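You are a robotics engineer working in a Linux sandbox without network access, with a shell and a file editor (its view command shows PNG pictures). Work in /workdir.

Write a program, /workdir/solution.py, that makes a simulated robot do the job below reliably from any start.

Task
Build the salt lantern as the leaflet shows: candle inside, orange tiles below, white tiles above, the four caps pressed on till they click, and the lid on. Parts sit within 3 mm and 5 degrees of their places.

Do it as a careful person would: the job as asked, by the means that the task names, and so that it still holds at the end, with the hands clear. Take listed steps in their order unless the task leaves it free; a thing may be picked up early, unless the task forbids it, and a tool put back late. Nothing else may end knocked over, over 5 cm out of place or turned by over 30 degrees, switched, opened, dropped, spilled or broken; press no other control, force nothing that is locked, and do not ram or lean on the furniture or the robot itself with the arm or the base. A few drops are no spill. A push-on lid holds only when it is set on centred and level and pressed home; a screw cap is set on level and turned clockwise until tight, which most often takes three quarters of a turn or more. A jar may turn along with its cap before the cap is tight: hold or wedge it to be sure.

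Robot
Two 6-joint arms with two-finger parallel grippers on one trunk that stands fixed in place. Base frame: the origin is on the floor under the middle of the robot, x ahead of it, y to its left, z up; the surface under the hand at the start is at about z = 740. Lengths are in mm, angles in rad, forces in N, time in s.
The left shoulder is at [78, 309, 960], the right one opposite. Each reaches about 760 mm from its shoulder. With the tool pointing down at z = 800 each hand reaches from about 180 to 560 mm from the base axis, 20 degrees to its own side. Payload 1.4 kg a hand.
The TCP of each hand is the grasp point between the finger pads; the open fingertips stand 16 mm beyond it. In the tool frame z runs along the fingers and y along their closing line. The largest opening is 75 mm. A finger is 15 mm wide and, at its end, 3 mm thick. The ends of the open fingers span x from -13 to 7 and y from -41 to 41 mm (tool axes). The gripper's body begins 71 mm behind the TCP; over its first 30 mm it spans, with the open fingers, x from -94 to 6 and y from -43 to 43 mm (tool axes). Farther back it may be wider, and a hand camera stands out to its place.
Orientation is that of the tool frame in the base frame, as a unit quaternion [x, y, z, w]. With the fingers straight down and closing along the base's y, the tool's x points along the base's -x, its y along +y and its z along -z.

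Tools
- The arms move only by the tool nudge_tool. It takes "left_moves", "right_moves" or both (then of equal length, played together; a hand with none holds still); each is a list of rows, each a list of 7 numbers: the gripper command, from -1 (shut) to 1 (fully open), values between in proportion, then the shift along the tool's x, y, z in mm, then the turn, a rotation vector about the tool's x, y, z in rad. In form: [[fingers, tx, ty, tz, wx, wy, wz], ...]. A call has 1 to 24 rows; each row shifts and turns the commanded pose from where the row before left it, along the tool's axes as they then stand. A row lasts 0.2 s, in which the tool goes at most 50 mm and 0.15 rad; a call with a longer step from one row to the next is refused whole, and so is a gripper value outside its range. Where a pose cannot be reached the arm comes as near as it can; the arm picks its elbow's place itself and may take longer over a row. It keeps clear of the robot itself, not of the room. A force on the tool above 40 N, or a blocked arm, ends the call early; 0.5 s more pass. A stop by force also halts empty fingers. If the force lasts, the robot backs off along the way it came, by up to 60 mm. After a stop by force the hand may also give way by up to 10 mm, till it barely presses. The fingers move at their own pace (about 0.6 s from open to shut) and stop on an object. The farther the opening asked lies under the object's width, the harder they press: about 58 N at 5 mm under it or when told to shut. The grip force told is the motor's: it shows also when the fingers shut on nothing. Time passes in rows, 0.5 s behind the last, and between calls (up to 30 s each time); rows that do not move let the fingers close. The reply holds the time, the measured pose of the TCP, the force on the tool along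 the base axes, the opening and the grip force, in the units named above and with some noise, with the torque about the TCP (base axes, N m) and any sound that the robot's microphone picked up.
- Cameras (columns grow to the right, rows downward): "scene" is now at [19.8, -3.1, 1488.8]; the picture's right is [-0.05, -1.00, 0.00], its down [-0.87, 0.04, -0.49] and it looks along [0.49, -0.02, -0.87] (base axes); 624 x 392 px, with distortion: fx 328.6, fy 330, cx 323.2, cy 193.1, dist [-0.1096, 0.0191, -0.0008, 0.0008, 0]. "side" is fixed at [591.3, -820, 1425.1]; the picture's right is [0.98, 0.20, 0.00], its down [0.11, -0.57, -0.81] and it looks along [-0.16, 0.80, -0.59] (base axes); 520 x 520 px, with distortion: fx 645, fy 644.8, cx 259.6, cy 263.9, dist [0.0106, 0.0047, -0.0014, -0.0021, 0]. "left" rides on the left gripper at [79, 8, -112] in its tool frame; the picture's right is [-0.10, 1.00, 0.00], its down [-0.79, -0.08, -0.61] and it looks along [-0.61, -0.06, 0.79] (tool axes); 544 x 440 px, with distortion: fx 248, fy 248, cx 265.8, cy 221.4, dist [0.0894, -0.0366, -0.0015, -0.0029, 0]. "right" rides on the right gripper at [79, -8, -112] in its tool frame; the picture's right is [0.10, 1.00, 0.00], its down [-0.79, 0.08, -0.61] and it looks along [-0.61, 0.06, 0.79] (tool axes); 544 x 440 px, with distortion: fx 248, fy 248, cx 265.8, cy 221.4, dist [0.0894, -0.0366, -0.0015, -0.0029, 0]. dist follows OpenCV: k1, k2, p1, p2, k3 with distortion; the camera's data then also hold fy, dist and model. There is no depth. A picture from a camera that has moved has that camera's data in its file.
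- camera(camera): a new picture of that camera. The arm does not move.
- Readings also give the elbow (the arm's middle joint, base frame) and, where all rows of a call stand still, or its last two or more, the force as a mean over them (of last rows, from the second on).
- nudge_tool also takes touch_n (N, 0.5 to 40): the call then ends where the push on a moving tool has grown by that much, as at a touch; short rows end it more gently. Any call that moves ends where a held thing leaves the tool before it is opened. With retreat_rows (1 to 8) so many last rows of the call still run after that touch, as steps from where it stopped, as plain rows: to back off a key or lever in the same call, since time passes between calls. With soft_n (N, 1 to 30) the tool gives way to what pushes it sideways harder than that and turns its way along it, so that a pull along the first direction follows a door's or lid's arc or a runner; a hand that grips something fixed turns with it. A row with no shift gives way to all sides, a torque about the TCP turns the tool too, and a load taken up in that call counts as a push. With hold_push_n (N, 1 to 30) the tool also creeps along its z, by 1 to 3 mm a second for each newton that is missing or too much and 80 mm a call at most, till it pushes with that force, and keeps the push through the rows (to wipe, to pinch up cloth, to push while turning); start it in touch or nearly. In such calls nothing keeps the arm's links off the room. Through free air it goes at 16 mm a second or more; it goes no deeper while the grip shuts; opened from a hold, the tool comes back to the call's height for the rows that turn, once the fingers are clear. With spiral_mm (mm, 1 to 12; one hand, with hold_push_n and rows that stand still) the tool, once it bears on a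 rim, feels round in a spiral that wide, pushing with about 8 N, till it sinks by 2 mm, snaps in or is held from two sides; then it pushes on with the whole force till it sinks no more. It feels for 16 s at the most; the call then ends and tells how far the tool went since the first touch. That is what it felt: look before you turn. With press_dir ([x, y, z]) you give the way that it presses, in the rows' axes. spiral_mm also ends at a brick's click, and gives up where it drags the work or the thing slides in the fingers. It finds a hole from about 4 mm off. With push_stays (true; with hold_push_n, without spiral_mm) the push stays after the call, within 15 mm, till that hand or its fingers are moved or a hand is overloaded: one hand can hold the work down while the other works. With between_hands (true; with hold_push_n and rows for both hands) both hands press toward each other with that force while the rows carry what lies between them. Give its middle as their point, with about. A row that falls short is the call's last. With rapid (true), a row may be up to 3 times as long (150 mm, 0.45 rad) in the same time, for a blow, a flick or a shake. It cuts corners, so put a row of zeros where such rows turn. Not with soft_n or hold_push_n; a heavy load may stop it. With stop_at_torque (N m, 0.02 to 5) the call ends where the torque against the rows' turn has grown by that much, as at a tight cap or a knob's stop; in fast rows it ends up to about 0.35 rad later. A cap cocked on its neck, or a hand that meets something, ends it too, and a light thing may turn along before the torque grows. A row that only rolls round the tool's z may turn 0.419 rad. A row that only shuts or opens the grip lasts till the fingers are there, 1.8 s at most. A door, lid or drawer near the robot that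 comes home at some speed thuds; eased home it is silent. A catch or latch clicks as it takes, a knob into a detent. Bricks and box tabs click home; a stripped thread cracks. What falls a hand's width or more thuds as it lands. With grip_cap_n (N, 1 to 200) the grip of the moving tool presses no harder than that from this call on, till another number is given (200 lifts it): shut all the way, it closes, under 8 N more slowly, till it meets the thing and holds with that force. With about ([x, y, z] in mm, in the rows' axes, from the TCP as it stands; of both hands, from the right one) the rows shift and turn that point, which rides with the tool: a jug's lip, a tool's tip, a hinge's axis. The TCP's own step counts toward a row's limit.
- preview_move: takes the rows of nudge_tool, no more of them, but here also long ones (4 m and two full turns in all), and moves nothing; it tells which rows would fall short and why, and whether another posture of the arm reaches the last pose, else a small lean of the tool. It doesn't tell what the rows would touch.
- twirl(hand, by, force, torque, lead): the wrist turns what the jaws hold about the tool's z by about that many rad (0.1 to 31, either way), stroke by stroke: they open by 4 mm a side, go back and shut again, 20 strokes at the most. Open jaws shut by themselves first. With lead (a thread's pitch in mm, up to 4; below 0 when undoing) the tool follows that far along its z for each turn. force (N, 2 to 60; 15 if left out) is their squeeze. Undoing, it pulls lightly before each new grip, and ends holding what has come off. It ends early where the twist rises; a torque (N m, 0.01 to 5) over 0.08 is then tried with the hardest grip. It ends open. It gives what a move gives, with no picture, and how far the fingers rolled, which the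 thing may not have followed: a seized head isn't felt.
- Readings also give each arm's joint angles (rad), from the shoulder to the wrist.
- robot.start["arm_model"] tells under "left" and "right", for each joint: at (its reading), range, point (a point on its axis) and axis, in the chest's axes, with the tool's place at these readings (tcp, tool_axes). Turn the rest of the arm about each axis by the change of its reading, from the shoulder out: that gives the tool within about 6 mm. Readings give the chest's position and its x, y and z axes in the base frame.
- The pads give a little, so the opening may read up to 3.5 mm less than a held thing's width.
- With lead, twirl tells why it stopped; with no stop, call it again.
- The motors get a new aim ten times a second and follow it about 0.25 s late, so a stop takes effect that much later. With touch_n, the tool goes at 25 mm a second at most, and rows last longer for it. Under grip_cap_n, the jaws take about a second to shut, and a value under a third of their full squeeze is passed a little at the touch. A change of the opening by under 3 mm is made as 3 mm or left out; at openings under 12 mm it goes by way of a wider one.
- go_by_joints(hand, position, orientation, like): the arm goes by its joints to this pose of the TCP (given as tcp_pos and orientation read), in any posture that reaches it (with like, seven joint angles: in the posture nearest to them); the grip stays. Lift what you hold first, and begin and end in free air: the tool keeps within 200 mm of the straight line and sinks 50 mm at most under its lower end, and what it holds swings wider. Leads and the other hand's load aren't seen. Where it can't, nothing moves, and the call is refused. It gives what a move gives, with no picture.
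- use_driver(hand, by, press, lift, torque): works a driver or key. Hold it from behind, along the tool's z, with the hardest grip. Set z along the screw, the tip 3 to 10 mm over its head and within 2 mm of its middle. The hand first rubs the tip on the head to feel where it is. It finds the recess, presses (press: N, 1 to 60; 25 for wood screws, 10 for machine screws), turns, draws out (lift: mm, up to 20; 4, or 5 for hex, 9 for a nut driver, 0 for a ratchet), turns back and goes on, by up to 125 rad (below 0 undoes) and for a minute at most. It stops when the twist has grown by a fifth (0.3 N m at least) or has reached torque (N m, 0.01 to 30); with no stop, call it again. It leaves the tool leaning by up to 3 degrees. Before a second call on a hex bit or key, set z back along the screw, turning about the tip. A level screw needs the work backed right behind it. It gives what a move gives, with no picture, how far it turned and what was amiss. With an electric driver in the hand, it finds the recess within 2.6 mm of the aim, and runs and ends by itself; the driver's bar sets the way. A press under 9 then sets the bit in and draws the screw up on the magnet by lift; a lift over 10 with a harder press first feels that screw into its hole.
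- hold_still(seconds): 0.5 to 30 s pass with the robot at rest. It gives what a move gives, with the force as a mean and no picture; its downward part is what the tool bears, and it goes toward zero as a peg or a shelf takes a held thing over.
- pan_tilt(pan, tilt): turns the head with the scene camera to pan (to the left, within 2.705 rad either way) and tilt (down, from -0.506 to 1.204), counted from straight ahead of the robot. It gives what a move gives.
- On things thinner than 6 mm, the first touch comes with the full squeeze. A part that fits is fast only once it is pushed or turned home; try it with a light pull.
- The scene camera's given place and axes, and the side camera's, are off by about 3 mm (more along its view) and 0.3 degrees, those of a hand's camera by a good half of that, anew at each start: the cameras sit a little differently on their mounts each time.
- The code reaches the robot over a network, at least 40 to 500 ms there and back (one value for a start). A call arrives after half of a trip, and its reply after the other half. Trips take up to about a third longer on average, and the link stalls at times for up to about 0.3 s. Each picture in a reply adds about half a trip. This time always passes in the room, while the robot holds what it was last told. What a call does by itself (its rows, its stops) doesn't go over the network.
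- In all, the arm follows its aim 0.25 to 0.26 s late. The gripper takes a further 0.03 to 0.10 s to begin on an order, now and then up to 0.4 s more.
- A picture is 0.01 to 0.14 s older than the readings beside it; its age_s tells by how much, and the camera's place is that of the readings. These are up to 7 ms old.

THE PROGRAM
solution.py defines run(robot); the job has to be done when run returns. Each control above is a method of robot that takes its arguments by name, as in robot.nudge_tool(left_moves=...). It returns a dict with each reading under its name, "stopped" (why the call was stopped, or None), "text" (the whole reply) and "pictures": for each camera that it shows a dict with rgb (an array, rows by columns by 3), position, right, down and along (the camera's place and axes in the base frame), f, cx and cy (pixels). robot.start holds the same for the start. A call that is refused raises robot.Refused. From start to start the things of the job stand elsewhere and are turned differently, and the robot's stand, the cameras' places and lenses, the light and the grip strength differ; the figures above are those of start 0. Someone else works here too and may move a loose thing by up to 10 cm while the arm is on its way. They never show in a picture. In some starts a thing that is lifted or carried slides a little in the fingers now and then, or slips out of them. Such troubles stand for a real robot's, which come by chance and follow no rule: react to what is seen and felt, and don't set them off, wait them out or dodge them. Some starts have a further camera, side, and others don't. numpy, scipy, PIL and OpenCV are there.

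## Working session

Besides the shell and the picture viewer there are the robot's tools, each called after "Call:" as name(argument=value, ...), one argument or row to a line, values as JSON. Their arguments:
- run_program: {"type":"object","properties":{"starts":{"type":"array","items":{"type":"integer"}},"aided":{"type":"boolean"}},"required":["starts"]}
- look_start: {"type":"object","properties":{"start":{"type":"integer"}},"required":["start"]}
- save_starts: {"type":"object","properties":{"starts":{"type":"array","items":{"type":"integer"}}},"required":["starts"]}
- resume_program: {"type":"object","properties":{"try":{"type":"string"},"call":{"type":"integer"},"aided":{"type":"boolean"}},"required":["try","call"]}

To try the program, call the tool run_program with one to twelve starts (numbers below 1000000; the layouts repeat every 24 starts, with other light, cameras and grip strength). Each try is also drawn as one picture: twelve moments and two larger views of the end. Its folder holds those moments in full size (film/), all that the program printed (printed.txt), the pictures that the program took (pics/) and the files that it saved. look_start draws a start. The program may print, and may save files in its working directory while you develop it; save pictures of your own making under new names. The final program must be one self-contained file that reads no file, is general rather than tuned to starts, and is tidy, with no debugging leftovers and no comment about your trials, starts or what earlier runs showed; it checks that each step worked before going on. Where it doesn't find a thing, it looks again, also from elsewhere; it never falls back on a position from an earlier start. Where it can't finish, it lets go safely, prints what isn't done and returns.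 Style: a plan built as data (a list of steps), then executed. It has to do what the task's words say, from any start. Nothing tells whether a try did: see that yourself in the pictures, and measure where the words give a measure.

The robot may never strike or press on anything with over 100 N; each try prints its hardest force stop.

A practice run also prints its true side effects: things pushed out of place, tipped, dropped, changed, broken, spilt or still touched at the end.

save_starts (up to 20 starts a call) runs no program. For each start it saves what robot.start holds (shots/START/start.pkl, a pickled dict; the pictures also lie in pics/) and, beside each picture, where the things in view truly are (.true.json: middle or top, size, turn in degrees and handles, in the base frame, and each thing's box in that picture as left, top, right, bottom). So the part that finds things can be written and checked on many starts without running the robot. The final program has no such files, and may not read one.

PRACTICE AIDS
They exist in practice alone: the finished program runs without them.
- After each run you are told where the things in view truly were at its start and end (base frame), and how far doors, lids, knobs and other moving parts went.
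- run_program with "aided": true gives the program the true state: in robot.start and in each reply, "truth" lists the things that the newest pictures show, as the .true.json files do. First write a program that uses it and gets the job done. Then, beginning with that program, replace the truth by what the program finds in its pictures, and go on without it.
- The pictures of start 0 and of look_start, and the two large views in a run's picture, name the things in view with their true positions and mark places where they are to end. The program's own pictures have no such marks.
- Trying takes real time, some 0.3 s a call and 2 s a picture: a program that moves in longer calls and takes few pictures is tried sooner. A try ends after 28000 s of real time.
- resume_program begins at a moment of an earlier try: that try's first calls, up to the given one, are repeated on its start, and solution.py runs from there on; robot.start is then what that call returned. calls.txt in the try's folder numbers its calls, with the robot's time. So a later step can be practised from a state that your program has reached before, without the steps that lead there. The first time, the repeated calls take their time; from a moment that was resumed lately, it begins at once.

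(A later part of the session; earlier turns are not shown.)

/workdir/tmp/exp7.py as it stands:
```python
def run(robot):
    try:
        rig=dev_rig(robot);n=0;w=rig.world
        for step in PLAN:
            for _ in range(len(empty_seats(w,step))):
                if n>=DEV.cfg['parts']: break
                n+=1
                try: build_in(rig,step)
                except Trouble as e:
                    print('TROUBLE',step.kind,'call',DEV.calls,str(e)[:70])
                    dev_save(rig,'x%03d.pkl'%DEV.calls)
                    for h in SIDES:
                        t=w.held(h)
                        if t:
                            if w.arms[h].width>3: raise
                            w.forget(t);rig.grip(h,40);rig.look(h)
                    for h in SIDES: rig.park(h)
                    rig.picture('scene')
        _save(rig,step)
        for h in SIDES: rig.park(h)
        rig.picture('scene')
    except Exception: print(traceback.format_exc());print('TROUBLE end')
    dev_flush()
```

```bash
cd /workdir && wc -l src/*.py tmp/exp7.py && cat src/a_geom.py src/b_shapes.py
```

```text
  177 src/a_geom.py
  190 src/b_shapes.py
  272 src/c_vision.py
  308 src/d_world.py
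  221 src/e_motion.py
  154 src/f_survey.py
  238 src/g_plan.py
  152 src/h_hand.py
  129 src/i_run.py
  155 src/z_dev.py
   23 tmp/exp7.py
 2019 total
"""Builds the salt lantern: candle, posts, orange and white tiles, frame, caps and lid.

Every part has an edge model. Each picture is fitted with these models, and one Kalman
filter holds the poses of the parts together with the errors of the arms and cameras.
Lengths are in mm, and poses are 4 x 4 matrices in the base frame unless told otherwise.
"""
import functools
import itertools
from dataclasses import dataclass, field, replace
from types import SimpleNamespace

import cv2
import numpy as np
from scipy.sparse.csgraph import dijkstra
from scipy.spatial import cKDTree
from scipy.spatial.transform import Rotation

TABLE = 740.0
MAT = 1.3                       # the mat hides this much of whatever stands on it
DEG = np.pi / 180
SIDES = {"left": 1, "right": -1}
CORNERS = ((-1, -1), (1, -1), (1, 1), (-1, 1))
X, Y, Z = 0, 1, 2


class Trouble(Exception):
    """A step can't go on the way it was planned."""


# ---------------------------------------------------------------- geometry

def shift(x=0.0, y=0.0, z=0.0):
    pose = np.eye(4)
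    pose[:3, 3] = x, y, z
    return pose


def turn(axis, angle):
    """Rotation about X, Y or Z; an array of angles gives an array of poses."""
    angle = np.asarray(angle, float)
    pose = np.zeros(angle.shape + (4, 4)) + np.eye(4)
    i, j = (axis + 1) % 3, (axis + 2) % 3
    pose[..., i, i] = pose[..., j, j] = np.cos(angle)
    pose[..., j, i] = np.sin(angle)
    pose[..., i, j] = -np.sin(angle)
    return pose


def spot(x, y, z, yaw=0.0):
    return shift(x, y, z) @ turn(Z, yaw)


def to_pose(vector):
    """Pose from a shift and a rotation vector."""
    pose = shift(*vector[:3])
    pose[:3, :3] = cv2.Rodrigues(np.array(vector[3:], float))[0]
    return pose


def to_vector(pose):
    return np.r_[pose[:3, 3], Rotation.from_matrix(pose[:3, :3]).as_rotvec()]


def inverse(pose):
    return np.linalg.inv(pose)


def apply(pose, points):
    """Points in a pose's parent axes; an array of poses gives a row of points for each."""
    offset = pose[:3, 3] if pose.ndim == 2 else pose[:, None, :3, 3]
    return np.asarray(points, float) @ pose[..., :3, :3].swapaxes(-1, -2) + offset


def yaw_of(pose):
    return np.arctan2(pose[1, 0], pose[0, 0])


def lean_of(pose):
    return np.arccos(np.clip(pose[2, 2], -1, 1))


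def adjoint(pose):
    """Carries a small motion (shift, turn) from a pose's own axes to its parent's."""
    out = np.zeros((6, 6))
    out[:3, :3] = out[3:, 3:] = pose[:3, :3]
    out[:3, 3:] = np.cross(pose[:3, 3], pose[:3, :3].T).T
    return out


def spread(*values):
    """Six standard deviations, given in mm and degrees."""
    return np.array(values, float) * [1, 1, 1, DEG, DEG, DEG]


def between(start, end, count):
    """Poses along the straight way from start (left out) to end."""
    swing = to_vector(inverse(start) @ end)[3:]
    travel = end[:3, 3] - start[:3, 3]
    return np.array([shift(*travel * t) @ start @ to_pose(np.r_[0, 0, 0, swing * t])
                     for t in np.arange(1, count + 1) / count])


# ---------------------------------------------------------------- kinematics

DOWN = np.diag([-1.0, 1, -1, 1])
WRIST_TO_TCP = shift(44, 0, 166.3)
UPPER_ARM, FOREARM, WRIST = 264.0, (245.0, 60.0), 74.0
LOWER_LIMITS = np.array([-2.583, -1.535, 0.24, -1.535, 0.035, -2.059])
UPPER_LIMITS = np.array([3.019, 2.059, 3.054, 1.535, 3.106, 2.059])


def pointing(heading, tilt):
    """Tool pointing down, then tilted so that the fingers reach out toward the heading."""
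    return turn(Z, heading) @ turn(Y, -tilt) @ DOWN


def links(side, q):
    """Frames of the six joints and of the tool."""
    s, q = SIDES[side], np.moveaxis(np.asarray(q, float), -1, 0)
    steps = (shift(60, 300 * s, 960) @ turn(Z, -s * q[0]),
             shift(20) @ turn(Y, q[1]),
             shift(z=UPPER_ARM) @ turn(Y, q[2] - np.pi / 2),
             shift(FOREARM[0], 0, FOREARM[1]) @ turn(Y, q[3] - np.pi / 2),
             shift(z=-WRIST) @ turn(X, s * (q[4] - np.pi / 2)),
             turn(Z, s * q[5]),
             DOWN @ WRIST_TO_TCP)
    return list(itertools.accumulate(steps, np.matmul))


def tool_pose(side, q):
    return links(side, q)[-1]


def joint_angles(side, pose):
    """Joint angles for one or many tool poses; NaN where a pose is out of reach."""
    s = SIDES[side]
    wrist = pose @ inverse(WRIST_TO_TCP) @ DOWN
    x, y, z = np.moveaxis(wrist[..., :3, 3] - [60, 300 * s, 960], -1, 0)
    azimuth = np.arctan2(y, x)
    m = turn(Z, -azimuth) @ wrist
    pitch = np.arctan2(m[..., 0, 2], m[..., 2, 2])
    out, up = np.hypot(x, y) - 20 + WRIST * np.sin(pitch), z + WRIST * np.cos(pitch)
    fore = np.hypot(*FOREARM)
    cos = (out ** 2 + up ** 2 - UPPER_ARM ** 2 - fore ** 2) / (2 * UPPER_ARM * fore)
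    bend = np.arccos(np.where(abs(cos) <= 1, cos, np.nan))
    shoulder = np.arctan2(out, up) - np.arctan2(fore * np.sin(bend), UPPER_ARM + fore * cos)
    elbow = bend + np.arctan2(FOREARM[1], FOREARM[0])
    return np.stack([-s * azimuth, shoulder, elbow, pitch + np.pi - shoulder - elbow,
                     np.pi / 2 - s * np.arcsin(np.clip(m[..., 1, 2], -1, 1)),
                     s * np.arctan2(m[..., 1, 0], m[..., 1, 1])], -1)


def joint_room(q):
    """How far the joints are from their nearest limit, in rad; -1 if out of reach."""
    return np.nan_to_num(np.minimum(q - LOWER_LIMITS, UPPER_LIMITS - q).min(-1), nan=-1.0)


def joint_twists(side, q):
    """Columns: the tool's motion (about the base's origin) for a turn of each joint."""
    s, frames = SIDES[side], links(side, q)
    axes = np.array([sign * frame[:3, axis] for frame, axis, sign
                     in zip(frames, (Z, Y, Y, Y, X, Z), (-s, 1, 1, 1, s, s))])
    return np.c_[np.cross([frame[:3, 3] for frame in frames[:6]], axes), axes].T


def joint_torques(twists, point, force):
    """Joint torques (N m) from a force (N) at a point."""
    return twists.T @ np.r_[force, np.cross(point, force)] / 1000


def gravity_torques(side, q, load):
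    """Rough joint torques from the arm's own weight and a load (kg) in the fingers."""
    frames, twists = links(side, q), joint_twists(side, q)
    masses = ((1, 1.2, (0, 0, 130)), (2, 1.0, (130, 0, 40)), (3, 0.4, (0, 0, -50)),
              (6, 0.8, (-35, 0, -110)), (6, load, (0, 0, 0)))
    return sum(joint_torques(twists, apply(frames[link], centre), (0, 0, -9.8 * mass))
               * (np.arange(6) <= link) for link, mass, centre in masses)


# ---------------------------------------------------------------- shapes

SOCKET, SOCKET_FLOOR, RECESS_FLOOR, BASE_TOP = 47.0, 15.0, 19.0, 27.0
POST_LENGTH, PIN_TOP, PIN = 117.0, 138.0, 49.0
TILE_HEIGHT, FRAME_HEIGHT, PLUG_HEIGHT, STAND_HEIGHT = 52.0, 11.0, 6.0, 14.0
FRAME_SEAT = SOCKET_FLOOR + POST_LENGTH
FRAME_TOP = FRAME_SEAT + FRAME_HEIGHT


def rectangle(a, b, x=0.0, y=0.0):
    return np.array(CORNERS) * [a, b] + [x, y]


def circle(radius, x=0.0, y=0.0, count=24):
    angles = np.arange(count) * 2 * np.pi / count
    radius *= 1 + (np.pi / count) ** 2 / 3
    return np.c_[x + radius * np.cos(angles), y + radius * np.sin(angles)]


def ring(outline, z):
    points = np.c_[outline, np.full(len(outline), z)]
    return np.stack([points, np.roll(points, -1, 0)], 1)


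def uprights(outline, low, high):
    return np.array([[(x, y, low), (x, y, high)] for x, y in outline], float)


def prism(outline, low, high):
    return [ring(outline, low), ring(outline, high), uprights(outline, low, high)]


def box(a, b, low, high, x=0.0, y=0.0):
    return (x - a, y - b, low), (x + a, y + b, high)


def four_ways(a, b, low, high, x, y):
    """A box and its three copies, a quarter turn apart."""
    return [box(a, b, low, high, x, y), box(b, a, low, high, -y, x),
            box(a, b, low, high, -x, -y), box(b, a, low, high, y, -x)]


class Shape:
    """A part in its own axes, with the origin in the middle of its foot.

    edges are what a camera sees of it; boxes and rods (x, y, radius, low, high) are
    what it hides; bulk is the boxes that a hand keeps clear of.
    """

    def __init__(self, colour, edges, boxes=(), rods=(), bulk=None, mass=0.0):
        self.colour, self.mass = colour, mass
        self.edges = np.concatenate(edges)
        self.boxes = np.array(boxes, float).reshape(-1, 2, 3)
        self.rods = np.array(rods, float).reshape(-1, 5)
        if bulk is None:
            bulk = list(boxes) + [box(r, r, low, high, x, y) for x, y, r, low, high in rods]
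        self.bulk = np.array(bulk, float)
        self.low, self.high = self.bulk[:, 0].min(0), self.bulk[:, 1].max(0)
        self.centre = (self.low + self.high) / 2
        self.skin = np.concatenate([box_points(*corners, 11) for corners in self.bulk])

    def edges_from(self, eye):
        """The fixed edges and the outlines that the rods show to an eye."""
        edges = [self.edges]
        for x, y, radius, low, high in self.rods[self.rods[:, 4] - self.rods[:, 3] > 7]:
            away = eye[:2] - (x, y)
            angles = (np.arctan2(away[1], away[0]) + np.array([1, -1])
                      * np.arccos(min(1, radius / (np.linalg.norm(away) + 1e-6))))
            sides = np.c_[x + radius * np.cos(angles), y + radius * np.sin(angles)]
            edges.append(uprights(sides, low + 1, high - 1))
        return np.concatenate(edges)

    def depth(self, eye, rays, skin=0.15):
        """How far each unit ray from the eye runs before it enters the part."""
        slope = 1 / np.where(abs(rays) < 1e-9, 1e-9, rays)
        a = (self.boxes[:, None, 0] + skin - eye) * slope
        b = (self.boxes[:, None, 1] - skin - eye) * slope
        enter, leave = list(np.minimum(a, b).max(2)), list(np.maximum(a, b).min(2))
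        for x, y, radius, low, high in self.rods:
            away = eye[:2] - (x, y)
            flat, along = (rays[:, :2] ** 2).sum(1) + 1e-12, rays[:, :2] @ away
            root = np.sqrt(np.maximum(along ** 2 - flat * (away @ away - (radius - 2 * skin) ** 2), 0))
            a, b = (low + skin - eye[2]) * slope[:, 2], (high - skin - eye[2]) * slope[:, 2]
            enter.append(np.maximum((-along - root) / flat, np.minimum(a, b)))
            leave.append(np.minimum((-along + root) / flat, np.maximum(a, b)))
        enter, leave = np.array(enter), np.array(leave)
        return np.where((enter < leave) & (leave > 0), enter, np.inf).min(0, initial=np.inf)


def box_points(low, high, gap):
    """Points on the faces of a box."""
    axes = [np.linspace(a, b, int(np.ceil((b - a) / gap)) + 1) for a, b in zip(low, high)]
    points = np.stack(np.meshgrid(*axes), -1).reshape(-1, 3)
    return points[((points == low) | (points == high)).any(1)]


def base_shape():
    sockets = [rectangle(11.55, 11.55, a * SOCKET, b * SOCKET) for a, b in CORNERS]
    edges = prism(rectangle(69.9, 69.9), 0, BASE_TOP) + [ring(circle(20), BASE_TOP)]
    edges += [ring(circle(20), RECESS_FLOOR)] + [ring(socket, BASE_TOP) for socket in sockets]
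    boxes = [box(69.9, 69.9, 0, SOCKET_FLOOR)] + four_ways(5.675, 69.9, 0, BASE_TOP, 64.225, 0)
    boxes += four_ways(24.95, 35.45, 0, BASE_TOP, 44.95, 0) + four_ways(3, 3, 0, BASE_TOP, 17.3, 17.3)
    return Shape("slate", edges, boxes, bulk=[box(70, 70, 0, BASE_TOP)])


def post_shape():
    w, g, d = 10.85, 4.5, 6.0
    outline = [(-w, -w), (w, -w), (w, -g), (d, -g), (d, g), (w, g),
               (w, w), (g, w), (g, d), (-g, d), (-g, w), (-w, w)]
    boxes = [((x0, y0, 0), (x1, y1, POST_LENGTH)) for x0, y0, x1, y1
             in ((-w, -w, d, d), (-w, -w, w, -g), (-w, -w, -g, w), (g, g, w, w))]
    return Shape("walnut", prism(outline, 0, POST_LENGTH) + [ring(circle(2.2, -2, -2, 8), PIN_TOP)],
                 boxes, [(-2, -2, 3, POST_LENGTH, PIN_TOP)],
                 [box(11, 11, 0, POST_LENGTH), box(3, 3, POST_LENGTH, PIN_TOP, -2, -2)], mass=0.04)


def frame_shape():
    edges = prism(rectangle(63, 63), 0, FRAME_HEIGHT) + prism(rectangle(30, 30), 0, FRAME_HEIGHT)[:2]
    edges += [ring(circle(4.1, a * PIN, b * PIN, 12), FRAME_HEIGHT) for a, b in CORNERS]
    return Shape("walnut", edges, four_ways(16.5, 63, 0, FRAME_HEIGHT, 46.5, 0), mass=0.09)


def lid_shape():
    dots = [ring(circle(2.62, x, y, 8), 9.45) for x, y in circle(22.46, count=12)]
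    return Shape("brass", [ring(rectangle(34.9, 34.9), 8.9), ring(circle(8.35), 30)] + dots,
                 [box(34.9, 34.9, PLUG_HEIGHT, 8.9), box(29, 29, 0, PLUG_HEIGHT)],
                 [(0, 0, 9.85, 18.5, 29.8)], mass=0.2)


def block_shape(colour, a, b, height, mass=0.0):
    return Shape(colour, prism(rectangle(a, b), 0, height), [box(a, b, 0, height)], mass=mass)


SHAPES = {
    "base": base_shape(),
    "holder": block_shape("wood", 65, 65, 28.9),
    "rack": block_shape("wood", 114.9, 84.9, 25),
    "stand": Shape("wood", [np.zeros((0, 2, 3))], bulk=[box(50, 50, 0, STAND_HEIGHT - 0.5)]),
    "post": post_shape(),
    "orange tile": block_shape("orange", 39.9, 3.7, TILE_HEIGHT, 0.07),
    "white tile": block_shape("white", 39.9, 3.7, TILE_HEIGHT, 0.07),
    "frame": frame_shape(),
    "lid": lid_shape(),
    "candle": Shape("white", [ring(circle(19), 0), ring(circle(19), 43.4)],
                    rods=[(0, 0, 19, 0, 43.4), (0, 0, 4, 43.4, 50), (0, 0, 3, 50, 56.9)],
                    bulk=[box(19, 19, 0, 44), box(4, 4, 44, 62)], mass=0.04),
    "cap": Shape("brass", [ring(circle(9, count=16), 0), ring(circle(9, count=16), 11.9),
                           ring(circle(4, count=12), 17)],
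                 rods=[(0, 0, 9, 0, 11.9), (0, 0, 6.5, 11.9, 14.5), (0, 0, 4, 14.5, 17)],
                 bulk=[box(9, 9, 0, 17)], mass=0.03),
}

# A finger in slices along the tool's z: z, near x, far x, thickness.
FINGER = np.array([(16.5, 6.5, 3, 2.7), (14, 6.7, -7.5, 3.1), (4.6, 7, -17.5, 4.6), (-12.7, 7.7, -30, 7.3),
                   (-51, 8, -56.5, 23.5), (-71, 10, -70, 25)])
FINGER_OUTLINE = np.array([(7.8, 21, -45.6), (7.7, 7.3, -12.75), (6.6, 2.75, 16.65), (5.9, 0.05, 16.5),
                           (-7.5, 0.25, 13.9), (-17.5, 0.7, 4.6), (-37, 1.15, -23.1)])
PALM = (-94, -50, -101), (10, 50, -71)


def fingers_shape(width):
    """The outline that a hand's camera sees of its own fingers."""
    outline = FINGER_OUTLINE + [0, width / 2, 0]
    edges = np.stack([outline[:-1], outline[1:]], 1)
    return Shape("slate", [edges, edges * [1, -1, 1]], [PALM])


def finger_slices(width):
    """Corner points of each slice of each finger, in the tool's axes."""
    return np.array([[[(x, sign * (width / 2 + y), z) for x in (near, far) for y in (0, thick)]
                      for z, near, far, thick in FINGER] for sign in (1, -1)])


@functools.lru_cache(None)
def hand_spheres(side, width):
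    """The hand as spheres (x, y, z, radius) in the tool's axes."""
    points = [box_points(*PALM, 13)]
    for z in (16.5, 14, 9, 3, -4, -12, -21, -31, -41, -51, -61):
        near, far, thick = (np.interp(-z, -FINGER[:, 0], FINGER[:, i]) for i in (1, 2, 3))
        points += [[(x, sign * (width / 2 + y), z)] for sign in (1, -1) for y in (0, thick)
                   for x in np.linspace(far, near, int((near - far) / 9) + 2)]
    points.append([(x, y, z) for x, z in ((10, -60), (10, -66), (10, -77), (10, -90))
                   for y in np.linspace(-40, 40, 13)])
    points = np.concatenate(points)
    camera = np.array([86, 8 * SIDES[side], -121])
    bar = [(*(camera + t * ((-10, 0, -135) - camera)), 7) for t in np.linspace(0.2, 1, 8)]
    wrist = [(-44, 0, z, 42) for z in (-120, -160, -200)]
    return np.r_[np.c_[points, np.zeros(len(points))], [(*camera, 18)], bar, wrist]
```

```bash
cd /workdir && cat src/c_vision.py src/d_world.py
```

```text
# ---------------------------------------------------------------- pictures

# Ranges of brightness, blueness and greenness (logarithms), counted from the mat's own.
COLOURS = {
    "mat": [((-9, 9), (-0.18, 9), (-9, 9))],
    "slate": [((-1.4, 0.1), (-0.58, -0.2), (-9, 9))],
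    "wood": [((-0.2, 0.8), (-1.3, -0.55), (-0.04, 0.1))],
    "walnut": [((-2.5, 0.15), (-1.7, -0.55), (-0.2, 0.01))],
    "brass": [((-2.5, 0.6), (-9, -0.4), (0.015, 9)), ((0.3, 9), (-9, -0.3), (-9, 9))],
    "white": [((-0.15, 9), (-0.85, -0.25), (-9, 9))],
    "orange": [((-1.5, 0.5), (-9, -0.95), (-9, 0.04))],
}
COLOUR_SOFTNESS = (0.25, 0.12, 0.04)
DIRECTIONS = 8


class View:
    """One picture, with its lens and what can be read from its pixels."""

    def __init__(self, name, picture):
        self.name, self.rgb = name, picture["rgb"]
        u, _, vt = np.linalg.svd(np.array([picture[k] for k in ("right", "down", "along")]).T)
        self.given = shift(*picture["position"])
        self.given[:3, :3] = u @ vt
        self.focal = np.array([picture["f"], picture.get("fy", picture["f"])], float)
        self.middle = np.array([picture["cx"], picture["cy"]], float)
        self.lens = np.array(picture.get("dist", np.zeros(5)), float)
        self.size = np.array(self.rgb.shape[1::-1])
        self.smooth = cv2.GaussianBlur(self.rgb.astype(np.float32), (0, 0), 0.7)
        self.clear = np.zeros(self.rgb.shape[:2], np.uint8)
        self.clear[4:-4, 4:-4] = 1
        grain = abs(self.smooth[:, 2:] - self.smooth[:, :-2])[::3, ::3] / 2
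        self.grain = float(np.median(np.linalg.norm(grain, axis=2)))
        self.tones, self.maps = None, {}

    def project(self, points):
        """Pixels of points that are given in the camera's axes."""
        flat = np.clip(points[..., :2] / np.maximum(points[..., 2:], 1), -1.6, 1.6)
        x, y = flat[..., 0], flat[..., 1]
        r = np.minimum(x * x + y * y, 2.2)
        k1, k2, p1, p2, k3 = self.lens
        gain = 1 + r * (k1 + r * (k2 + r * k3))
        return np.stack([x * gain + 2 * p1 * x * y + p2 * (r + 2 * x * x),
                         y * gain + p1 * (r + 2 * y * y) + 2 * p2 * x * y], -1) * self.focal + self.middle

    def pick(self, image, pixels):
        """Values of an image at pixels; those outside take the border's value."""
        index = np.clip(pixels + 0.5, 0, self.size - 1).astype(np.int32)
        return image[index[..., 1], index[..., 0]]

    def cover(self, points, margin, image=None):
        """Blanks out the convex hull of points in the camera's axes."""
        image = self.clear if image is None else image
        hull = cv2.convexHull(np.round(self.project(points)).astype(np.int32))
        cv2.fillConvexPoly(image, hull, 0)
        cv2.polylines(image, [hull], True, 0, 2 * margin + 1)

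    def learn_mat(self, camera):
        """Takes the mat's colour from the pixels that look onto the table."""
        logs = np.log(self.smooth + 6)
        tones = np.stack([logs.mean(2), logs[..., 2] - logs[..., 0],
                          logs[..., 1] - (logs[..., 0] + logs[..., 2]) / 2], -1)
        table = np.mgrid[200:700:8, -550:450:8, TABLE:TABLE + 1].reshape(3, -1).T
        pixels = self.project(apply(inverse(camera), table))
        seen = self.pick(tones, pixels[self.pick(self.clear, pixels) > 0])
        seen = seen if len(seen) > 200 else tones[::4, ::4].reshape(-1, 3)
        self.tones = tones - np.median(seen[seen[:, 1] > np.percentile(seen[:, 1], 92) - 0.07], 0)

    def colour(self, name):
        """Map of how well each pixel fits a colour, from 0 to 1."""
        if name not in self.maps:
            self.maps[name] = np.max([np.prod(
                [np.clip(0.5 + np.minimum(self.tones[..., i] - low, high - self.tones[..., i]) / soft, 0, 1)
                 for i, ((low, high), soft) in enumerate(zip(ranges, COLOUR_SOFTNESS))], 0)
                for ranges in COLOURS[name]], 0).astype(np.float32)
        return self.maps[name]

    def contrast(self, slope, brightness):
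        """How surely a slope of colour is an edge, from 0 to 1."""
        return np.clip((slope - 2 * self.grain) / (1.5 + 2 * self.grain + 0.06 * brightness), 0, 1)

    def edge_maps(self, radius):
        """For each direction, how much of an edge lies within a radius of each pixel."""
        if 0 not in self.maps:
            dx, dy = (cv2.Sobel(self.smooth, -1, i, 1 - i, scale=0.125) for i in (1, 0))
            xx, xy, yy = ((a * b).sum(2) for a, b in ((dx, dx), (dx, dy), (dy, dy)))
            strength = self.contrast(np.sqrt(xx + yy) * 0.7, self.smooth.mean(2)) * self.clear
            angles = (np.arange(DIRECTIONS) * np.pi / DIRECTIONS).astype(np.float32)
            self.maps[0] = [strength * ((xx * c * c + 2 * xy * c * s + yy * s * s) / (xx + yy + 1e-6)) ** 5
                            for c, s in zip(np.cos(angles), np.sin(angles))]
        if radius not in self.maps:
            disc = cv2.getStructuringElement(cv2.MORPH_ELLIPSE, (radius // 2 * 2 + 1,) * 2)
            near = [cv2.GaussianBlur(cv2.dilate(m.astype(np.float32), disc), (0, 0), 0.6 * radius)
                    for m in self.maps[0]]
            self.maps[radius] = np.array([m - 0.5 * cv2.blur(m, (12 + 4 * radius,) * 2) for m in near])
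        return self.maps[radius]

    def nearest_edges(self, pixels, normals, reach):
        """Distance along each normal to the picture's best edge, and that edge's contrast."""
        steps = np.arange(-reach - 1, reach + 1.01, 0.5)
        line = pixels[:, None] + normals[:, None] * steps[:, None]
        along = (normals[:, ::-1] * [1, -1])[:, None]
        colours = sum(cv2.remap(self.smooth, (line + along * k).astype(np.float32), None,
                                cv2.INTER_CUBIC, borderMode=cv2.BORDER_REPLICATE)
                      for k in (-1.2, 0, 1.2)) / 3
        slope = np.linalg.norm(colours[:, 2:] - colours[:, :-2], axis=2)
        before, peak, after = slope[:, :-2], slope[:, 1:-1], slope[:, 2:]
        contrast = self.contrast(peak, colours[:, 2:-2].mean(2)) * (peak > before) * (peak >= after)
        liking = (contrast + 0.002 * peak * (contrast > 0)) * np.exp(-(steps[2:-2] / reach) ** 2)
        best = np.arange(len(pixels)), liking.argmax(1)
        bend = np.minimum(before[best] - 2 * peak[best] + after[best], -1e-6)
        offset = steps[2:-2][best[1]] + np.clip(0.25 * (before[best] - after[best]) / bend, -0.5, 0.5)
        return offset, contrast[best]


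def depth_in(scene, camera, points):
    """Distance from the camera to the first part on the way toward each point."""
    rays = points / np.linalg.norm(points, axis=1, keepdims=True)
    depth = np.full(len(points), np.inf)
    for shape, pose in scene:
        local = inverse(pose) @ camera
        centre = apply(inverse(local), shape.centre)
        near = np.linalg.norm(np.cross(rays, centre), axis=1) < np.linalg.norm(shape.high - shape.low) / 2 + 1
        if near.any():
            depth[near] = np.minimum(depth[near], shape.depth(local[:3, 3], rays[near] @ local[:3, :3].T))
    return depth


def edge_samples(view, camera, models, scene, gap=3.5):
    """Points on the visible edges of models (shape, pose), with the scene in the way."""
    found = []
    for index, (shape, pose) in enumerate(models):
        edges = apply(pose, shape.edges_from(apply(inverse(pose), camera[:3, 3])))
        edges[..., 2] = np.maximum(edges[..., 2], TABLE + MAT)
        on_mat = edges[..., 2].max(1) < TABLE + MAT + 0.5
        edges = apply(inverse(camera), edges)
        ends = view.project(edges)
        counts = np.clip(np.round(np.linalg.norm(ends[:, 1] - ends[:, 0], axis=1) / gap), 1, 90).astype(int)
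        edge = np.repeat(np.arange(len(edges)), counts)
        part = (np.arange(len(edge)) - (np.cumsum(counts) - counts)[edge] + 0.5) / counts[edge]
        runs = (edges[:, 1] - edges[:, 0])[edge]
        found.append((np.full(len(edge), index), edge + 1000 * index,
                      edges[edge, 0] + runs * part[:, None], runs, on_mat[edge]))
    owner, edge, points, runs, on_mat = (np.concatenate(column) for column in zip(*found))
    pixels = view.project(points)
    keep = (points[:, 2] > 30) & (view.pick(view.clear, pixels) > 0)
    keep[keep] = depth_in(scene, camera, points[keep]) > np.linalg.norm(points[keep], axis=1)
    normals = (view.project(points + runs * 1e-3) - pixels)[:, ::-1] * [1, -1]
    normals /= np.linalg.norm(normals, axis=1, keepdims=True) + 1e-12

    kept = np.flatnonzero(keep)
    a, b = kept[cKDTree(pixels[kept]).query_pairs(4.5, output_type="ndarray")].T
    apart = pixels[a] - pixels[b]
    across = abs((apart * normals[a]).sum(1))
    crowded = ((edge[a] != edge[b]) & (abs((normals[a] * normals[b]).sum(1)) > 0.8) & (across > 0.6)
               & (across < 2.8) & (across > 0.35 * np.linalg.norm(apart, axis=1)))
    sharp = np.ones(len(keep), bool)
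    sharp[a[crowded]] = sharp[b[crowded]] = False

    s = SimpleNamespace(owner=owner[keep], points=points[keep], pixels=pixels[keep],
                        normals=normals[keep], sharp=sharp[keep])
    aside = np.c_[s.normals * 2.5 / view.focal * s.points[:, 2:], np.zeros(len(s.owner))]
    beside = np.zeros((2, len(s.owner)))
    for index, model in enumerate(models):
        own = s.owner == index
        beside[:, own] = [np.isfinite(depth_in([model], camera, (s.points + sign * aside)[own])) for sign in (1, -1)]
    s.inward, s.solid = beside[0] - beside[1], beside.max(0)
    _, which, counts = np.unique(edge[keep], return_inverse=True, return_counts=True)
    s.weight = np.where(on_mat[keep], 0.3, 1) * np.where(s.sharp, 1, 0.05) / (0.12 + 0.02 * counts[which])
    s.vote = np.where(s.sharp, 1, 0.4) * np.where(s.inward != 0, 1, 0.5) / np.maximum(counts[which], 8)
    return s


def hunt_edges(view, s, motion, rng):
    """Searches widely for the change of state (in standard deviations) that fits the edges best."""
    chosen = rng.permutation(len(s.owner))[:450]
    pixels, normals, motion = s.pixels[chosen], s.normals[chosen], motion[chosen]
    inward = 2.5 * normals * s.inward[chosen, None]
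    direction = np.round(np.arctan2(normals[:, 1], normals[:, 0]) / np.pi * DIRECTIONS).astype(int) % DIRECTIONS
    flat = motion.reshape(-1, motion.shape[2])
    sizes, axes = np.linalg.eigh(flat.T @ flat / len(pixels))
    sizes, axes = sizes[-14:].clip(1e-9), axes[:, -14:]
    flat = (flat @ axes).astype(np.float32)
    wander = np.sqrt(sizes.sum())
    radii = [r for r in (8, 5, 3, 2, 1) if r <= max(1, 0.6 * wander)]
    guesses = rng.normal(size=(int(np.clip(150 * wander, 300, 2500)), len(sizes))) * 1.2
    guesses[0] = 0
    for radius in np.repeat(radii + [1], 2):
        moved = pixels + (guesses.astype(np.float32) @ flat.T).reshape(len(guesses), -1, 2)
        index = np.clip(moved + 0.5, 0, view.size - 1).astype(np.int32)
        score = view.edge_maps(int(radius))[direction, index[..., 1], index[..., 0]].mean(1)
        score -= 0.5 * (view.pick(view.colour("mat"), moved + inward) * s.solid[chosen]).mean(1)
        score -= 0.004 * (guesses ** 2).sum(1)
        best = guesses[np.argsort(-score)[:24]]
        step = 1 / np.sqrt(4 + sizes * 6 / radius ** 2)
        guesses = np.r_[best, np.repeat(best, 10, 0) + rng.normal(size=(240, len(sizes))) * step]
    return axes @ best[0]


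# ---------------------------------------------------------------- finding things

@dataclass
class Pattern:
    """How a thing at rest looks: an upright prism of one colour on the mat."""
    kind: str
    half: tuple                 # half its length and width, or its radius
    low: float
    high: float
    period: float               # the turn after which it looks the same; 0 if round
    rest: np.ndarray = field(default_factory=lambda: np.eye(4))
    hole: float = 0.0

    def points(self):
        """Points round its rim with their outward normals, and points on its top."""
        if len(self.half) == 1:
            normals = circle(1, count=12)
            return normals * self.half[0], normals, normals[::3] * self.half[0] * 0.3
        normals = np.repeat([(1, 0), (0, 1), (-1, 0), (0, -1)], 5, 0)
        rim = (normals + normals[:, ::-1] * np.tile(np.linspace(-0.8, 0.8, 5), 4)[:, None]) * self.half
        top = rim[::2] * (0.72 if self.hole or self.kind in ("rack", "holder") else 0.45)
        if self.hole:
            rim, normals = np.r_[rim, normals[::5] * self.hole], np.r_[normals, -normals[::5] * 2]
        return rim, normals, top


def pattern_scores(view, camera, maps, pattern, places):
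    """How well the pattern fits at each place (x, y, yaw), from -1 to 1."""
    rim, normals, top = pattern.points()
    cos, sin = np.cos(places[:, 2:]), np.sin(places[:, 2:])
    rim, normals, top = (np.stack([p[:, 0] * cos - p[:, 1] * sin, p[:, 0] * sin + p[:, 1] * cos], -1)
                         for p in (rim, normals, top))
    rim, top = rim + places[:, None, :2], top + places[:, None, :2]
    facing = ((camera[:2, 3] - rim) * normals).sum(2) > 0
    height = TABLE + np.where(facing, pattern.low, pattern.high)
    margin = np.clip(0.3 * min(pattern.half), 3.5, 6)

    def value(image, xy, z):
        points = np.concatenate([xy, np.broadcast_to(z, xy.shape[:2])[..., None]], -1)
        return view.pick(image, view.project(apply(inverse(camera), points))).mean(1)

    return (0.3 * value(maps.solid, rim - margin * normals, height)
            + 0.3 * value(maps.inside, top, TABLE + pattern.high)
            + 0.4 * value(maps.outside, rim + margin * normals, height))


def find_pattern(view, camera, free, pattern, area):
    """The best places for a pattern within an area (x0, x1, y0, y1), as (score, pose)."""
    mat, own = view.colour("mat"), view.colour(SHAPES[pattern.kind].colour)
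    maps = SimpleNamespace(solid=(1 - 2 * mat) * free, inside=(2 * own - 1) * free, outside=(mat - own) * free)
    gap = np.clip(0.3 * min(pattern.half), 3, 8)
    grid = np.mgrid[area[0]:area[1]:gap, area[2]:area[3]:gap].reshape(2, -1).T
    grid = grid[pattern_scores(view, camera, maps, Pattern(pattern.kind, (min(pattern.half),), pattern.low,
                                                           pattern.high, 0), np.c_[grid, grid[:, 0] * 0])
                .argsort()[::-1][:1200]]
    swing = 1.5 * gap / max(pattern.half)
    yaws = np.arange(-pattern.period / 2, pattern.period / 2, swing) if pattern.period else np.zeros(1)
    places = np.c_[np.repeat(grid, len(yaws), 0), np.tile(yaws, len(grid))]
    scores = pattern_scores(view, camera, maps, pattern, places)
    nudges = np.mgrid[-2:3, -2:3, -2:3].reshape(3, -1).T * [gap / 3, gap / 3, swing / 3 * bool(pattern.period)]
    found = []
    while len(found) < 10 and len(places):
        near = places[scores.argmax()] + nudges
        fine = pattern_scores(view, camera, maps, pattern, near)
        x, y, yaw = near[fine > fine.max() - 0.02].mean(0)
        found.append((fine.max(), spot(x, y, TABLE, yaw) @ pattern.rest))
        apart = np.hypot(places[:, 0] - x, places[:, 1] - y) > min(1.8 * min(pattern.half), 25)
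        if pattern.period:
            apart |= np.cos((places[:, 2] - yaw) * 2 * np.pi / pattern.period) < np.cos(0.25 * 2 * np.pi / pattern.period)
        places, scores = places[apart], scores[apart]
    return sorted(found, key=lambda hit: -hit[0])


# ---------------------------------------------------------------- the world model

JOINT_OFFSET = np.full(6, 2.0 * DEG)
JOINT_SAG = np.array([0.001, 0.15, 0.25, 0.6, 0.6, 0.6]) * DEG      # for each N m
JOINT_WANDER = np.array([0.15, 0.15, 0.15, 0.2, 0.2, 0.2]) * DEG
WANDER_RANGE = 0.5                                                  # rad of joint travel
MOUNT_ERROR = spread(1.1, 1.1, 2.2, 0.18, 0.18, 0.18)
SCENE_ERROR = spread(3, 3, 4, 0.3, 0.3, 0.3)
CREEP = spread(0.02, 0.02, 0.01, 0.01, 0.01, 0.01)                  # allowed between two pictures
ROBOT_PLATE = (-80, -400, 880), (152, 400, 919)


@dataclass(eq=False)
class Thing:
    kind: str
    shape: Shape
    anchor: np.ndarray          # its pose in the room, or in the tool's axes while it is held
    state: slice
    hand: str = None
    seat: np.ndarray = None     # its place in the base's axes, once it is built in
    astray: bool = False        # whether it has fallen or lies on its side
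    fit: float = 0.0            # the share of its edges that the last picture bore out
    seen: float = 0.0           # how many edge points that picture could show


class World:
    """Kalman filter over the errors of arms and cameras and the poses of the things."""

    def __init__(self):
        self.x, self.cov = np.zeros(0), np.zeros((0, 0))
        self.things, self.spare, self.last_seen = [], [], {}
        self.rng = np.random.default_rng(0)
        self.scene = self.grow(SCENE_ERROR)
        self.arms = {side: SimpleNamespace(
            offset=self.grow(JOINT_OFFSET), sag=self.grow(JOINT_SAG), wander=self.grow(JOINT_WANDER),
            mount=self.grow(MOUNT_ERROR), mounts=[], given_mount=None, q=None,
            looked_at=np.zeros(6), width=0.0)
            for side in SIDES}

    def grow(self, sigmas):
        size = len(self.x)
        self.x = np.r_[self.x, np.zeros(6)]
        self.cov = np.pad(self.cov, (0, 6))
        self.cov[size:, size:] = np.diag(sigmas ** 2)
        return slice(size, size + 6)

    def columns(self, state, block):
        out = np.zeros((6, len(self.x)))
        out[:, state] = block
        return out

    def rewrite(self, state, rows, noise):
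        """Makes six states a linear function of all states, with noise added."""
        change = np.eye(len(self.x))
        change[state] = rows
        self.cov = change @ self.cov @ change.T
        self.cov[state, state] += noise

    def of_kind(self, kind):
        return [thing for thing in self.things if thing.kind == kind]

    def held(self, side):
        return next((thing for thing in self.things if thing.hand == side), None)

    # -- arms and cameras

    def joint_error(self, side, q):
        """Rows that give, from the state, how far the joints truly are from their readings."""
        arm, held = self.arms[side], self.held(side)
        fading = np.exp(-np.linalg.norm(q - arm.looked_at) / WANDER_RANGE)
        torques = gravity_torques(side, q, held.shape.mass if held else 0)
        return (self.columns(arm.offset, np.eye(6)) + self.columns(arm.sag, np.diag(torques))
                + self.columns(arm.wander, fading * np.eye(6)))

    def true_joints(self, side):
        q = self.arms[side].q
        return q + self.joint_error(side, q) @ self.x

    def tool(self, side):
        return tool_pose(side, self.true_joints(side))

    def tool_motion(self, side):
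        return joint_twists(side, self.true_joints(side)) @ self.joint_error(side, self.arms[side].q)

    def mount(self, side):
        return self.arms[side].given_mount @ to_pose(self.x[self.arms[side].mount])

    def camera(self, view):
        if view.name in SIDES:
            return self.tool(view.name) @ self.mount(view.name)
        return view.given @ to_pose(self.x[self.scene])

    def camera_motion(self, view):
        own = adjoint(self.camera(view))
        if view.name in SIDES:
            return self.tool_motion(view.name) + self.columns(self.arms[view.name].mount, own)
        return self.columns(self.scene, own)

    # -- things

    def local(self, thing):
        return thing.anchor @ to_pose(self.x[thing.state])

    def pose(self, thing):
        return self.tool(thing.hand) @ self.local(thing) if thing.hand else self.local(thing)

    def motion(self, thing):
        own = self.columns(thing.state, adjoint(self.pose(thing)))
        return own + self.tool_motion(thing.hand) if thing.hand else own

    def add(self, kind, pose, sigmas, parent=None, shape=None):
        thing = Thing(kind, shape or SHAPES[kind], pose, self.spare.pop() if self.spare else self.grow(sigmas))
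        self.things.append(thing)
        self.put(thing, pose, sigmas, parent)
        return thing

    def forget(self, thing):
        self.things.remove(thing)
        self.spare.append(thing.state)

    def lose(self, thing):
        """Forgets a part, but for where it was last."""
        self.last_seen[thing.kind] = apply(self.pose(thing), thing.shape.centre)
        self.forget(thing)

    def relabel(self, thing, alike):
        """Turns a thing's own axes in a way that leaves its looks the same."""
        thing.anchor, self.x[thing.state] = self.local(thing) @ alike, 0
        self.rewrite(thing.state, self.columns(thing.state, adjoint(inverse(alike))), 0)

    def put(self, thing, pose, sigmas, parent=None):
        """Sets a thing down at a pose, in the room or in the axes of a parent."""
        rows = np.zeros((6, len(self.x)))
        if parent:
            pose = self.pose(parent) @ pose
            rows = adjoint(inverse(pose)) @ self.motion(parent)
        thing.anchor, thing.hand, self.x[thing.state] = pose, None, 0
        upright = np.kron(np.eye(2), pose[:3, :3].T)
        self.rewrite(thing.state, rows, upright @ np.diag(sigmas ** 2) @ upright.T)

    def loosen(self, thing, sigmas, about=np.eye(4)):
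        """Allows that a thing has moved a little, about a frame in its own axes."""
        axes = adjoint(about)
        self.cov[thing.state, thing.state] += axes @ np.diag(sigmas ** 2) @ axes.T

    def take(self, thing, side, pinch, round_one):
        """Hands a thing to the fingers, which centre it; pinch is their frame in its axes."""
        pose, tool = self.pose(thing), self.tool(side)
        rows = adjoint(inverse(pose)) @ (self.motion(thing) - self.tool_motion(side))
        grip = inverse(tool) @ pose @ pinch
        swing = np.cross(grip[:3, 1], (0, 1, 0))
        centred = shift(grip[0, 3], 0, grip[2, 3]) @ to_pose(np.r_[0, 0, 0, swing]) @ shift(*-grip[:3, 3]) @ grip
        thing.anchor, thing.hand, self.x[thing.state] = centred @ inverse(pinch), side, 0
        kept = adjoint(pinch) @ np.diag([1, 0, 1, 0, 1, float(round_one)]) @ adjoint(inverse(pinch))
        self.rewrite(thing.state, kept @ rows, 0)
        self.loosen(thing, spread(0.3, 0.2, 0.3, 0.4, 0.4, 0.4), pinch)

    def let_go(self, thing):
        pose = self.pose(thing)
        rows = adjoint(inverse(pose)) @ self.motion(thing)
        thing.anchor, thing.hand, self.x[thing.state] = pose, None, 0
        self.rewrite(thing.state, rows, 0)

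    # -- pictures

    def view(self, name, picture):
        """Wraps a new picture, and lets the time since the last one tell on the state."""
        view = View(name, picture)
        if name in SIDES:
            arm = self.arms[name]
            mount = inverse(tool_pose(name, arm.q)) @ view.given
            if not arm.mounts or np.linalg.norm(mount[:3, 3] - arm.given_mount[:3, 3]) < 1.2:
                arm.mounts.append(to_vector(mount))
                arm.given_mount = to_pose(np.median(arm.mounts[:25], 0))
            arm.q = joint_angles(name, view.given @ inverse(arm.given_mount))
            fading = min(0.97, np.exp(-np.linalg.norm(arm.q - arm.looked_at) / WANDER_RANGE))
            self.x[arm.wander] *= fading
            self.rewrite(arm.wander, self.columns(arm.wander, fading * np.eye(6)),
                         np.diag(JOINT_WANDER ** 2 * (1 - fading ** 2)))
            arm.looked_at = arm.q
        for thing in self.things:
            self.loosen(thing, CREEP)
            thing.fit = thing.seen = 0.0
        view.learn_mat(self.camera(view))
        return view

    def blank_robot(self, view):
        """Blanks the robot's own parts out of a picture."""
        to_camera = inverse(self.camera(view))
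        for side, arm in self.arms.items():
            parts = [finger[i:i + 2].reshape(-1, 3) for finger in finger_slices(arm.width)
                     for i in range(len(FINGER) - 1)]
            parts.append(box_points((-94, -50, -101), (8, 50, -58), 200))
            if side != view.name:
                parts += [box_points((-86, -42, -260), (-2, 42, -100), 400),
                          box_points((0, -20, -135), (100, 20, -105), 400)]
            for points in (apply(to_camera @ self.tool(side), part) for part in parts):
                if (points[:, 2] > 20).all():
                    view.cover(points, 2)
        if view.name not in SIDES:
            plate = apply(to_camera, box_points(*ROBOT_PLATE, 40))
            view.cover(plate[plate[:, 2] > 20], 1)

    def fit_fingers(self, view):
        """Learns from the fingers' outline how a camera sits on its hand."""
        fingers = self.add("fingers", np.eye(4), np.full(6, 1e-4), shape=fingers_shape(self.arms[view.name].width))
        fingers.hand = view.name
        self.fit(view, [fingers], 0.3)
        self.forget(fingers)

    def samples(self, view, things):
        camera = self.camera(view)
        models = {thing: (thing.shape, self.pose(thing)) for thing in self.things}
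        return edge_samples(view, camera, [models[thing] for thing in things], list(models.values()))

    def pixel_motion(self, view, things, s, root):
        """How each sample's pixel moves with each column of the covariance's root."""
        to_camera, own = adjoint(inverse(self.camera(view))), self.camera_motion(view)
        slopes = np.stack([view.project(s.points + 0.01 * axis) - s.pixels for axis in np.eye(3)], -1) / 0.01
        slopes = np.concatenate([slopes, np.cross(s.points[:, None], slopes)], -1)
        motion = np.zeros((len(s.owner), 2, root.shape[1]))
        for index, thing in enumerate(things):
            mine = s.owner == index
            motion[mine] = slopes[mine] @ (to_camera @ (self.motion(thing) - own) @ root)
        return motion

    def trial_fit(self, view, things):
        """Fits things to a picture and tells how well that went; nothing is kept yet."""
        start, root = self.x, np.linalg.cholesky(self.cov + 1e-13 * np.eye(len(self.x)))
        change, unit = np.zeros(len(start)), np.eye(len(start))
        try:
            for reach in (0, 3, 2.5, 2):
                s = self.samples(view, things)
                if len(s.owner) < 6:
                    return None
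                motion = self.pixel_motion(view, things, s, root)
                if reach:
                    offset, contrast = view.nearest_edges(s.pixels, s.normals, reach)
                    rows, step = np.einsum("ni,nij->nj", s.normals, motion), 0 * change
                    for scale in np.linspace(reach / 2.5, reach / 4, 3):
                        weight = s.weight * contrast / (1 + ((offset - rows @ step) / scale) ** 2) ** 2
                        sureness = unit + rows.T @ (rows * weight[:, None])
                        step = np.linalg.solve(sureness, rows.T @ (weight * offset) - change)
                    change = change + step
                elif (motion ** 2).sum((1, 2)).mean() > 1.5:
                    change = hunt_edges(view, s, motion, self.rng)
                self.x = start + root @ change
        finally:
            self.x = start
        agrees = (abs(offset - rows @ step) < np.where(s.sharp, 0.8, 1.6)) & (contrast > 0.15)
        agrees &= view.pick(view.colour("mat"), s.pixels + 2.5 * s.normals * s.inward[:, None]) * s.solid < 0.8
        worth = np.where(s.inward != 0, 1, 0.4)
        seen, good = (np.bincount(s.owner, w, len(things)) for w in (worth, worth * agrees))
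        return SimpleNamespace(things=things, seen=seen, good=good, share=good.sum() / seen.sum(),
                               ayes=s.vote @ agrees, noes=s.vote @ ~agrees, surprise=np.linalg.norm(change),
                               anchors=[thing.anchor for thing in things], x=start + root @ change,
                               cov=root @ np.linalg.solve(sureness, root.T))

    def note_fit(self, trial):
        for thing, seen, good in zip(trial.things, trial.seen, trial.good):
            thing.seen, thing.fit = seen, good / max(seen, 1)

    def keep_fit(self, trial):
        self.note_fit(trial)
        self.x, self.cov = trial.x, (trial.cov + trial.cov.T) / 2
        for thing, anchor in zip(trial.things, trial.anchors):
            thing.anchor = anchor
        for thing in self.things:
            thing.anchor, self.x[thing.state] = self.local(thing), 0

    def fit(self, view, things, least=0.5):
        """Learns from a picture of things, leaving out those that aren't where they were."""
        trial = self.trial_fit(view, things) if things else None
        if not trial:
            return False
        self.note_fit(trial)
        steady = [thing for thing in things if thing.seen and thing.fit > 0.35]
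        if steady and any(thing.seen > 8 and thing not in steady for thing in things):
            trial = self.trial_fit(view, steady)
        if not trial or trial.share < least:
            return False
        self.keep_fit(trial)
        return True

    def fit_moved(self, view, thing, sigmas, about=np.eye(4), jumps=(np.eye(4),) * 2, doubt=1.5, least=0.45):
        """Fits one thing where it was, and as if it had made one of some jumps, give or take sigmas.

        Returns None if it isn't borne out, else whether it had moved.
        """
        def merit(trial):
            return trial.ayes - trial.noes - 0.03 * trial.surprise ** 2 + doubt * (trial is steady)

        steady, cov, anchor = self.trial_fit(view, [thing]), self.cov.copy(), thing.anchor
        trials = [steady]
        self.loosen(thing, sigmas, about)
        for jump in jumps[:1] if steady and steady.noes < 0.12 * steady.ayes else jumps:
            thing.anchor = anchor @ jump
            trials.append(self.trial_fit(view, [thing]))
        self.cov, thing.anchor = cov, anchor
        best = max(filter(None, trials), key=merit, default=None)
        if best:
            self.note_fit(best)
        if not best or best.share < least:
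            return None
        self.keep_fit(best)
        return best is not steady
```

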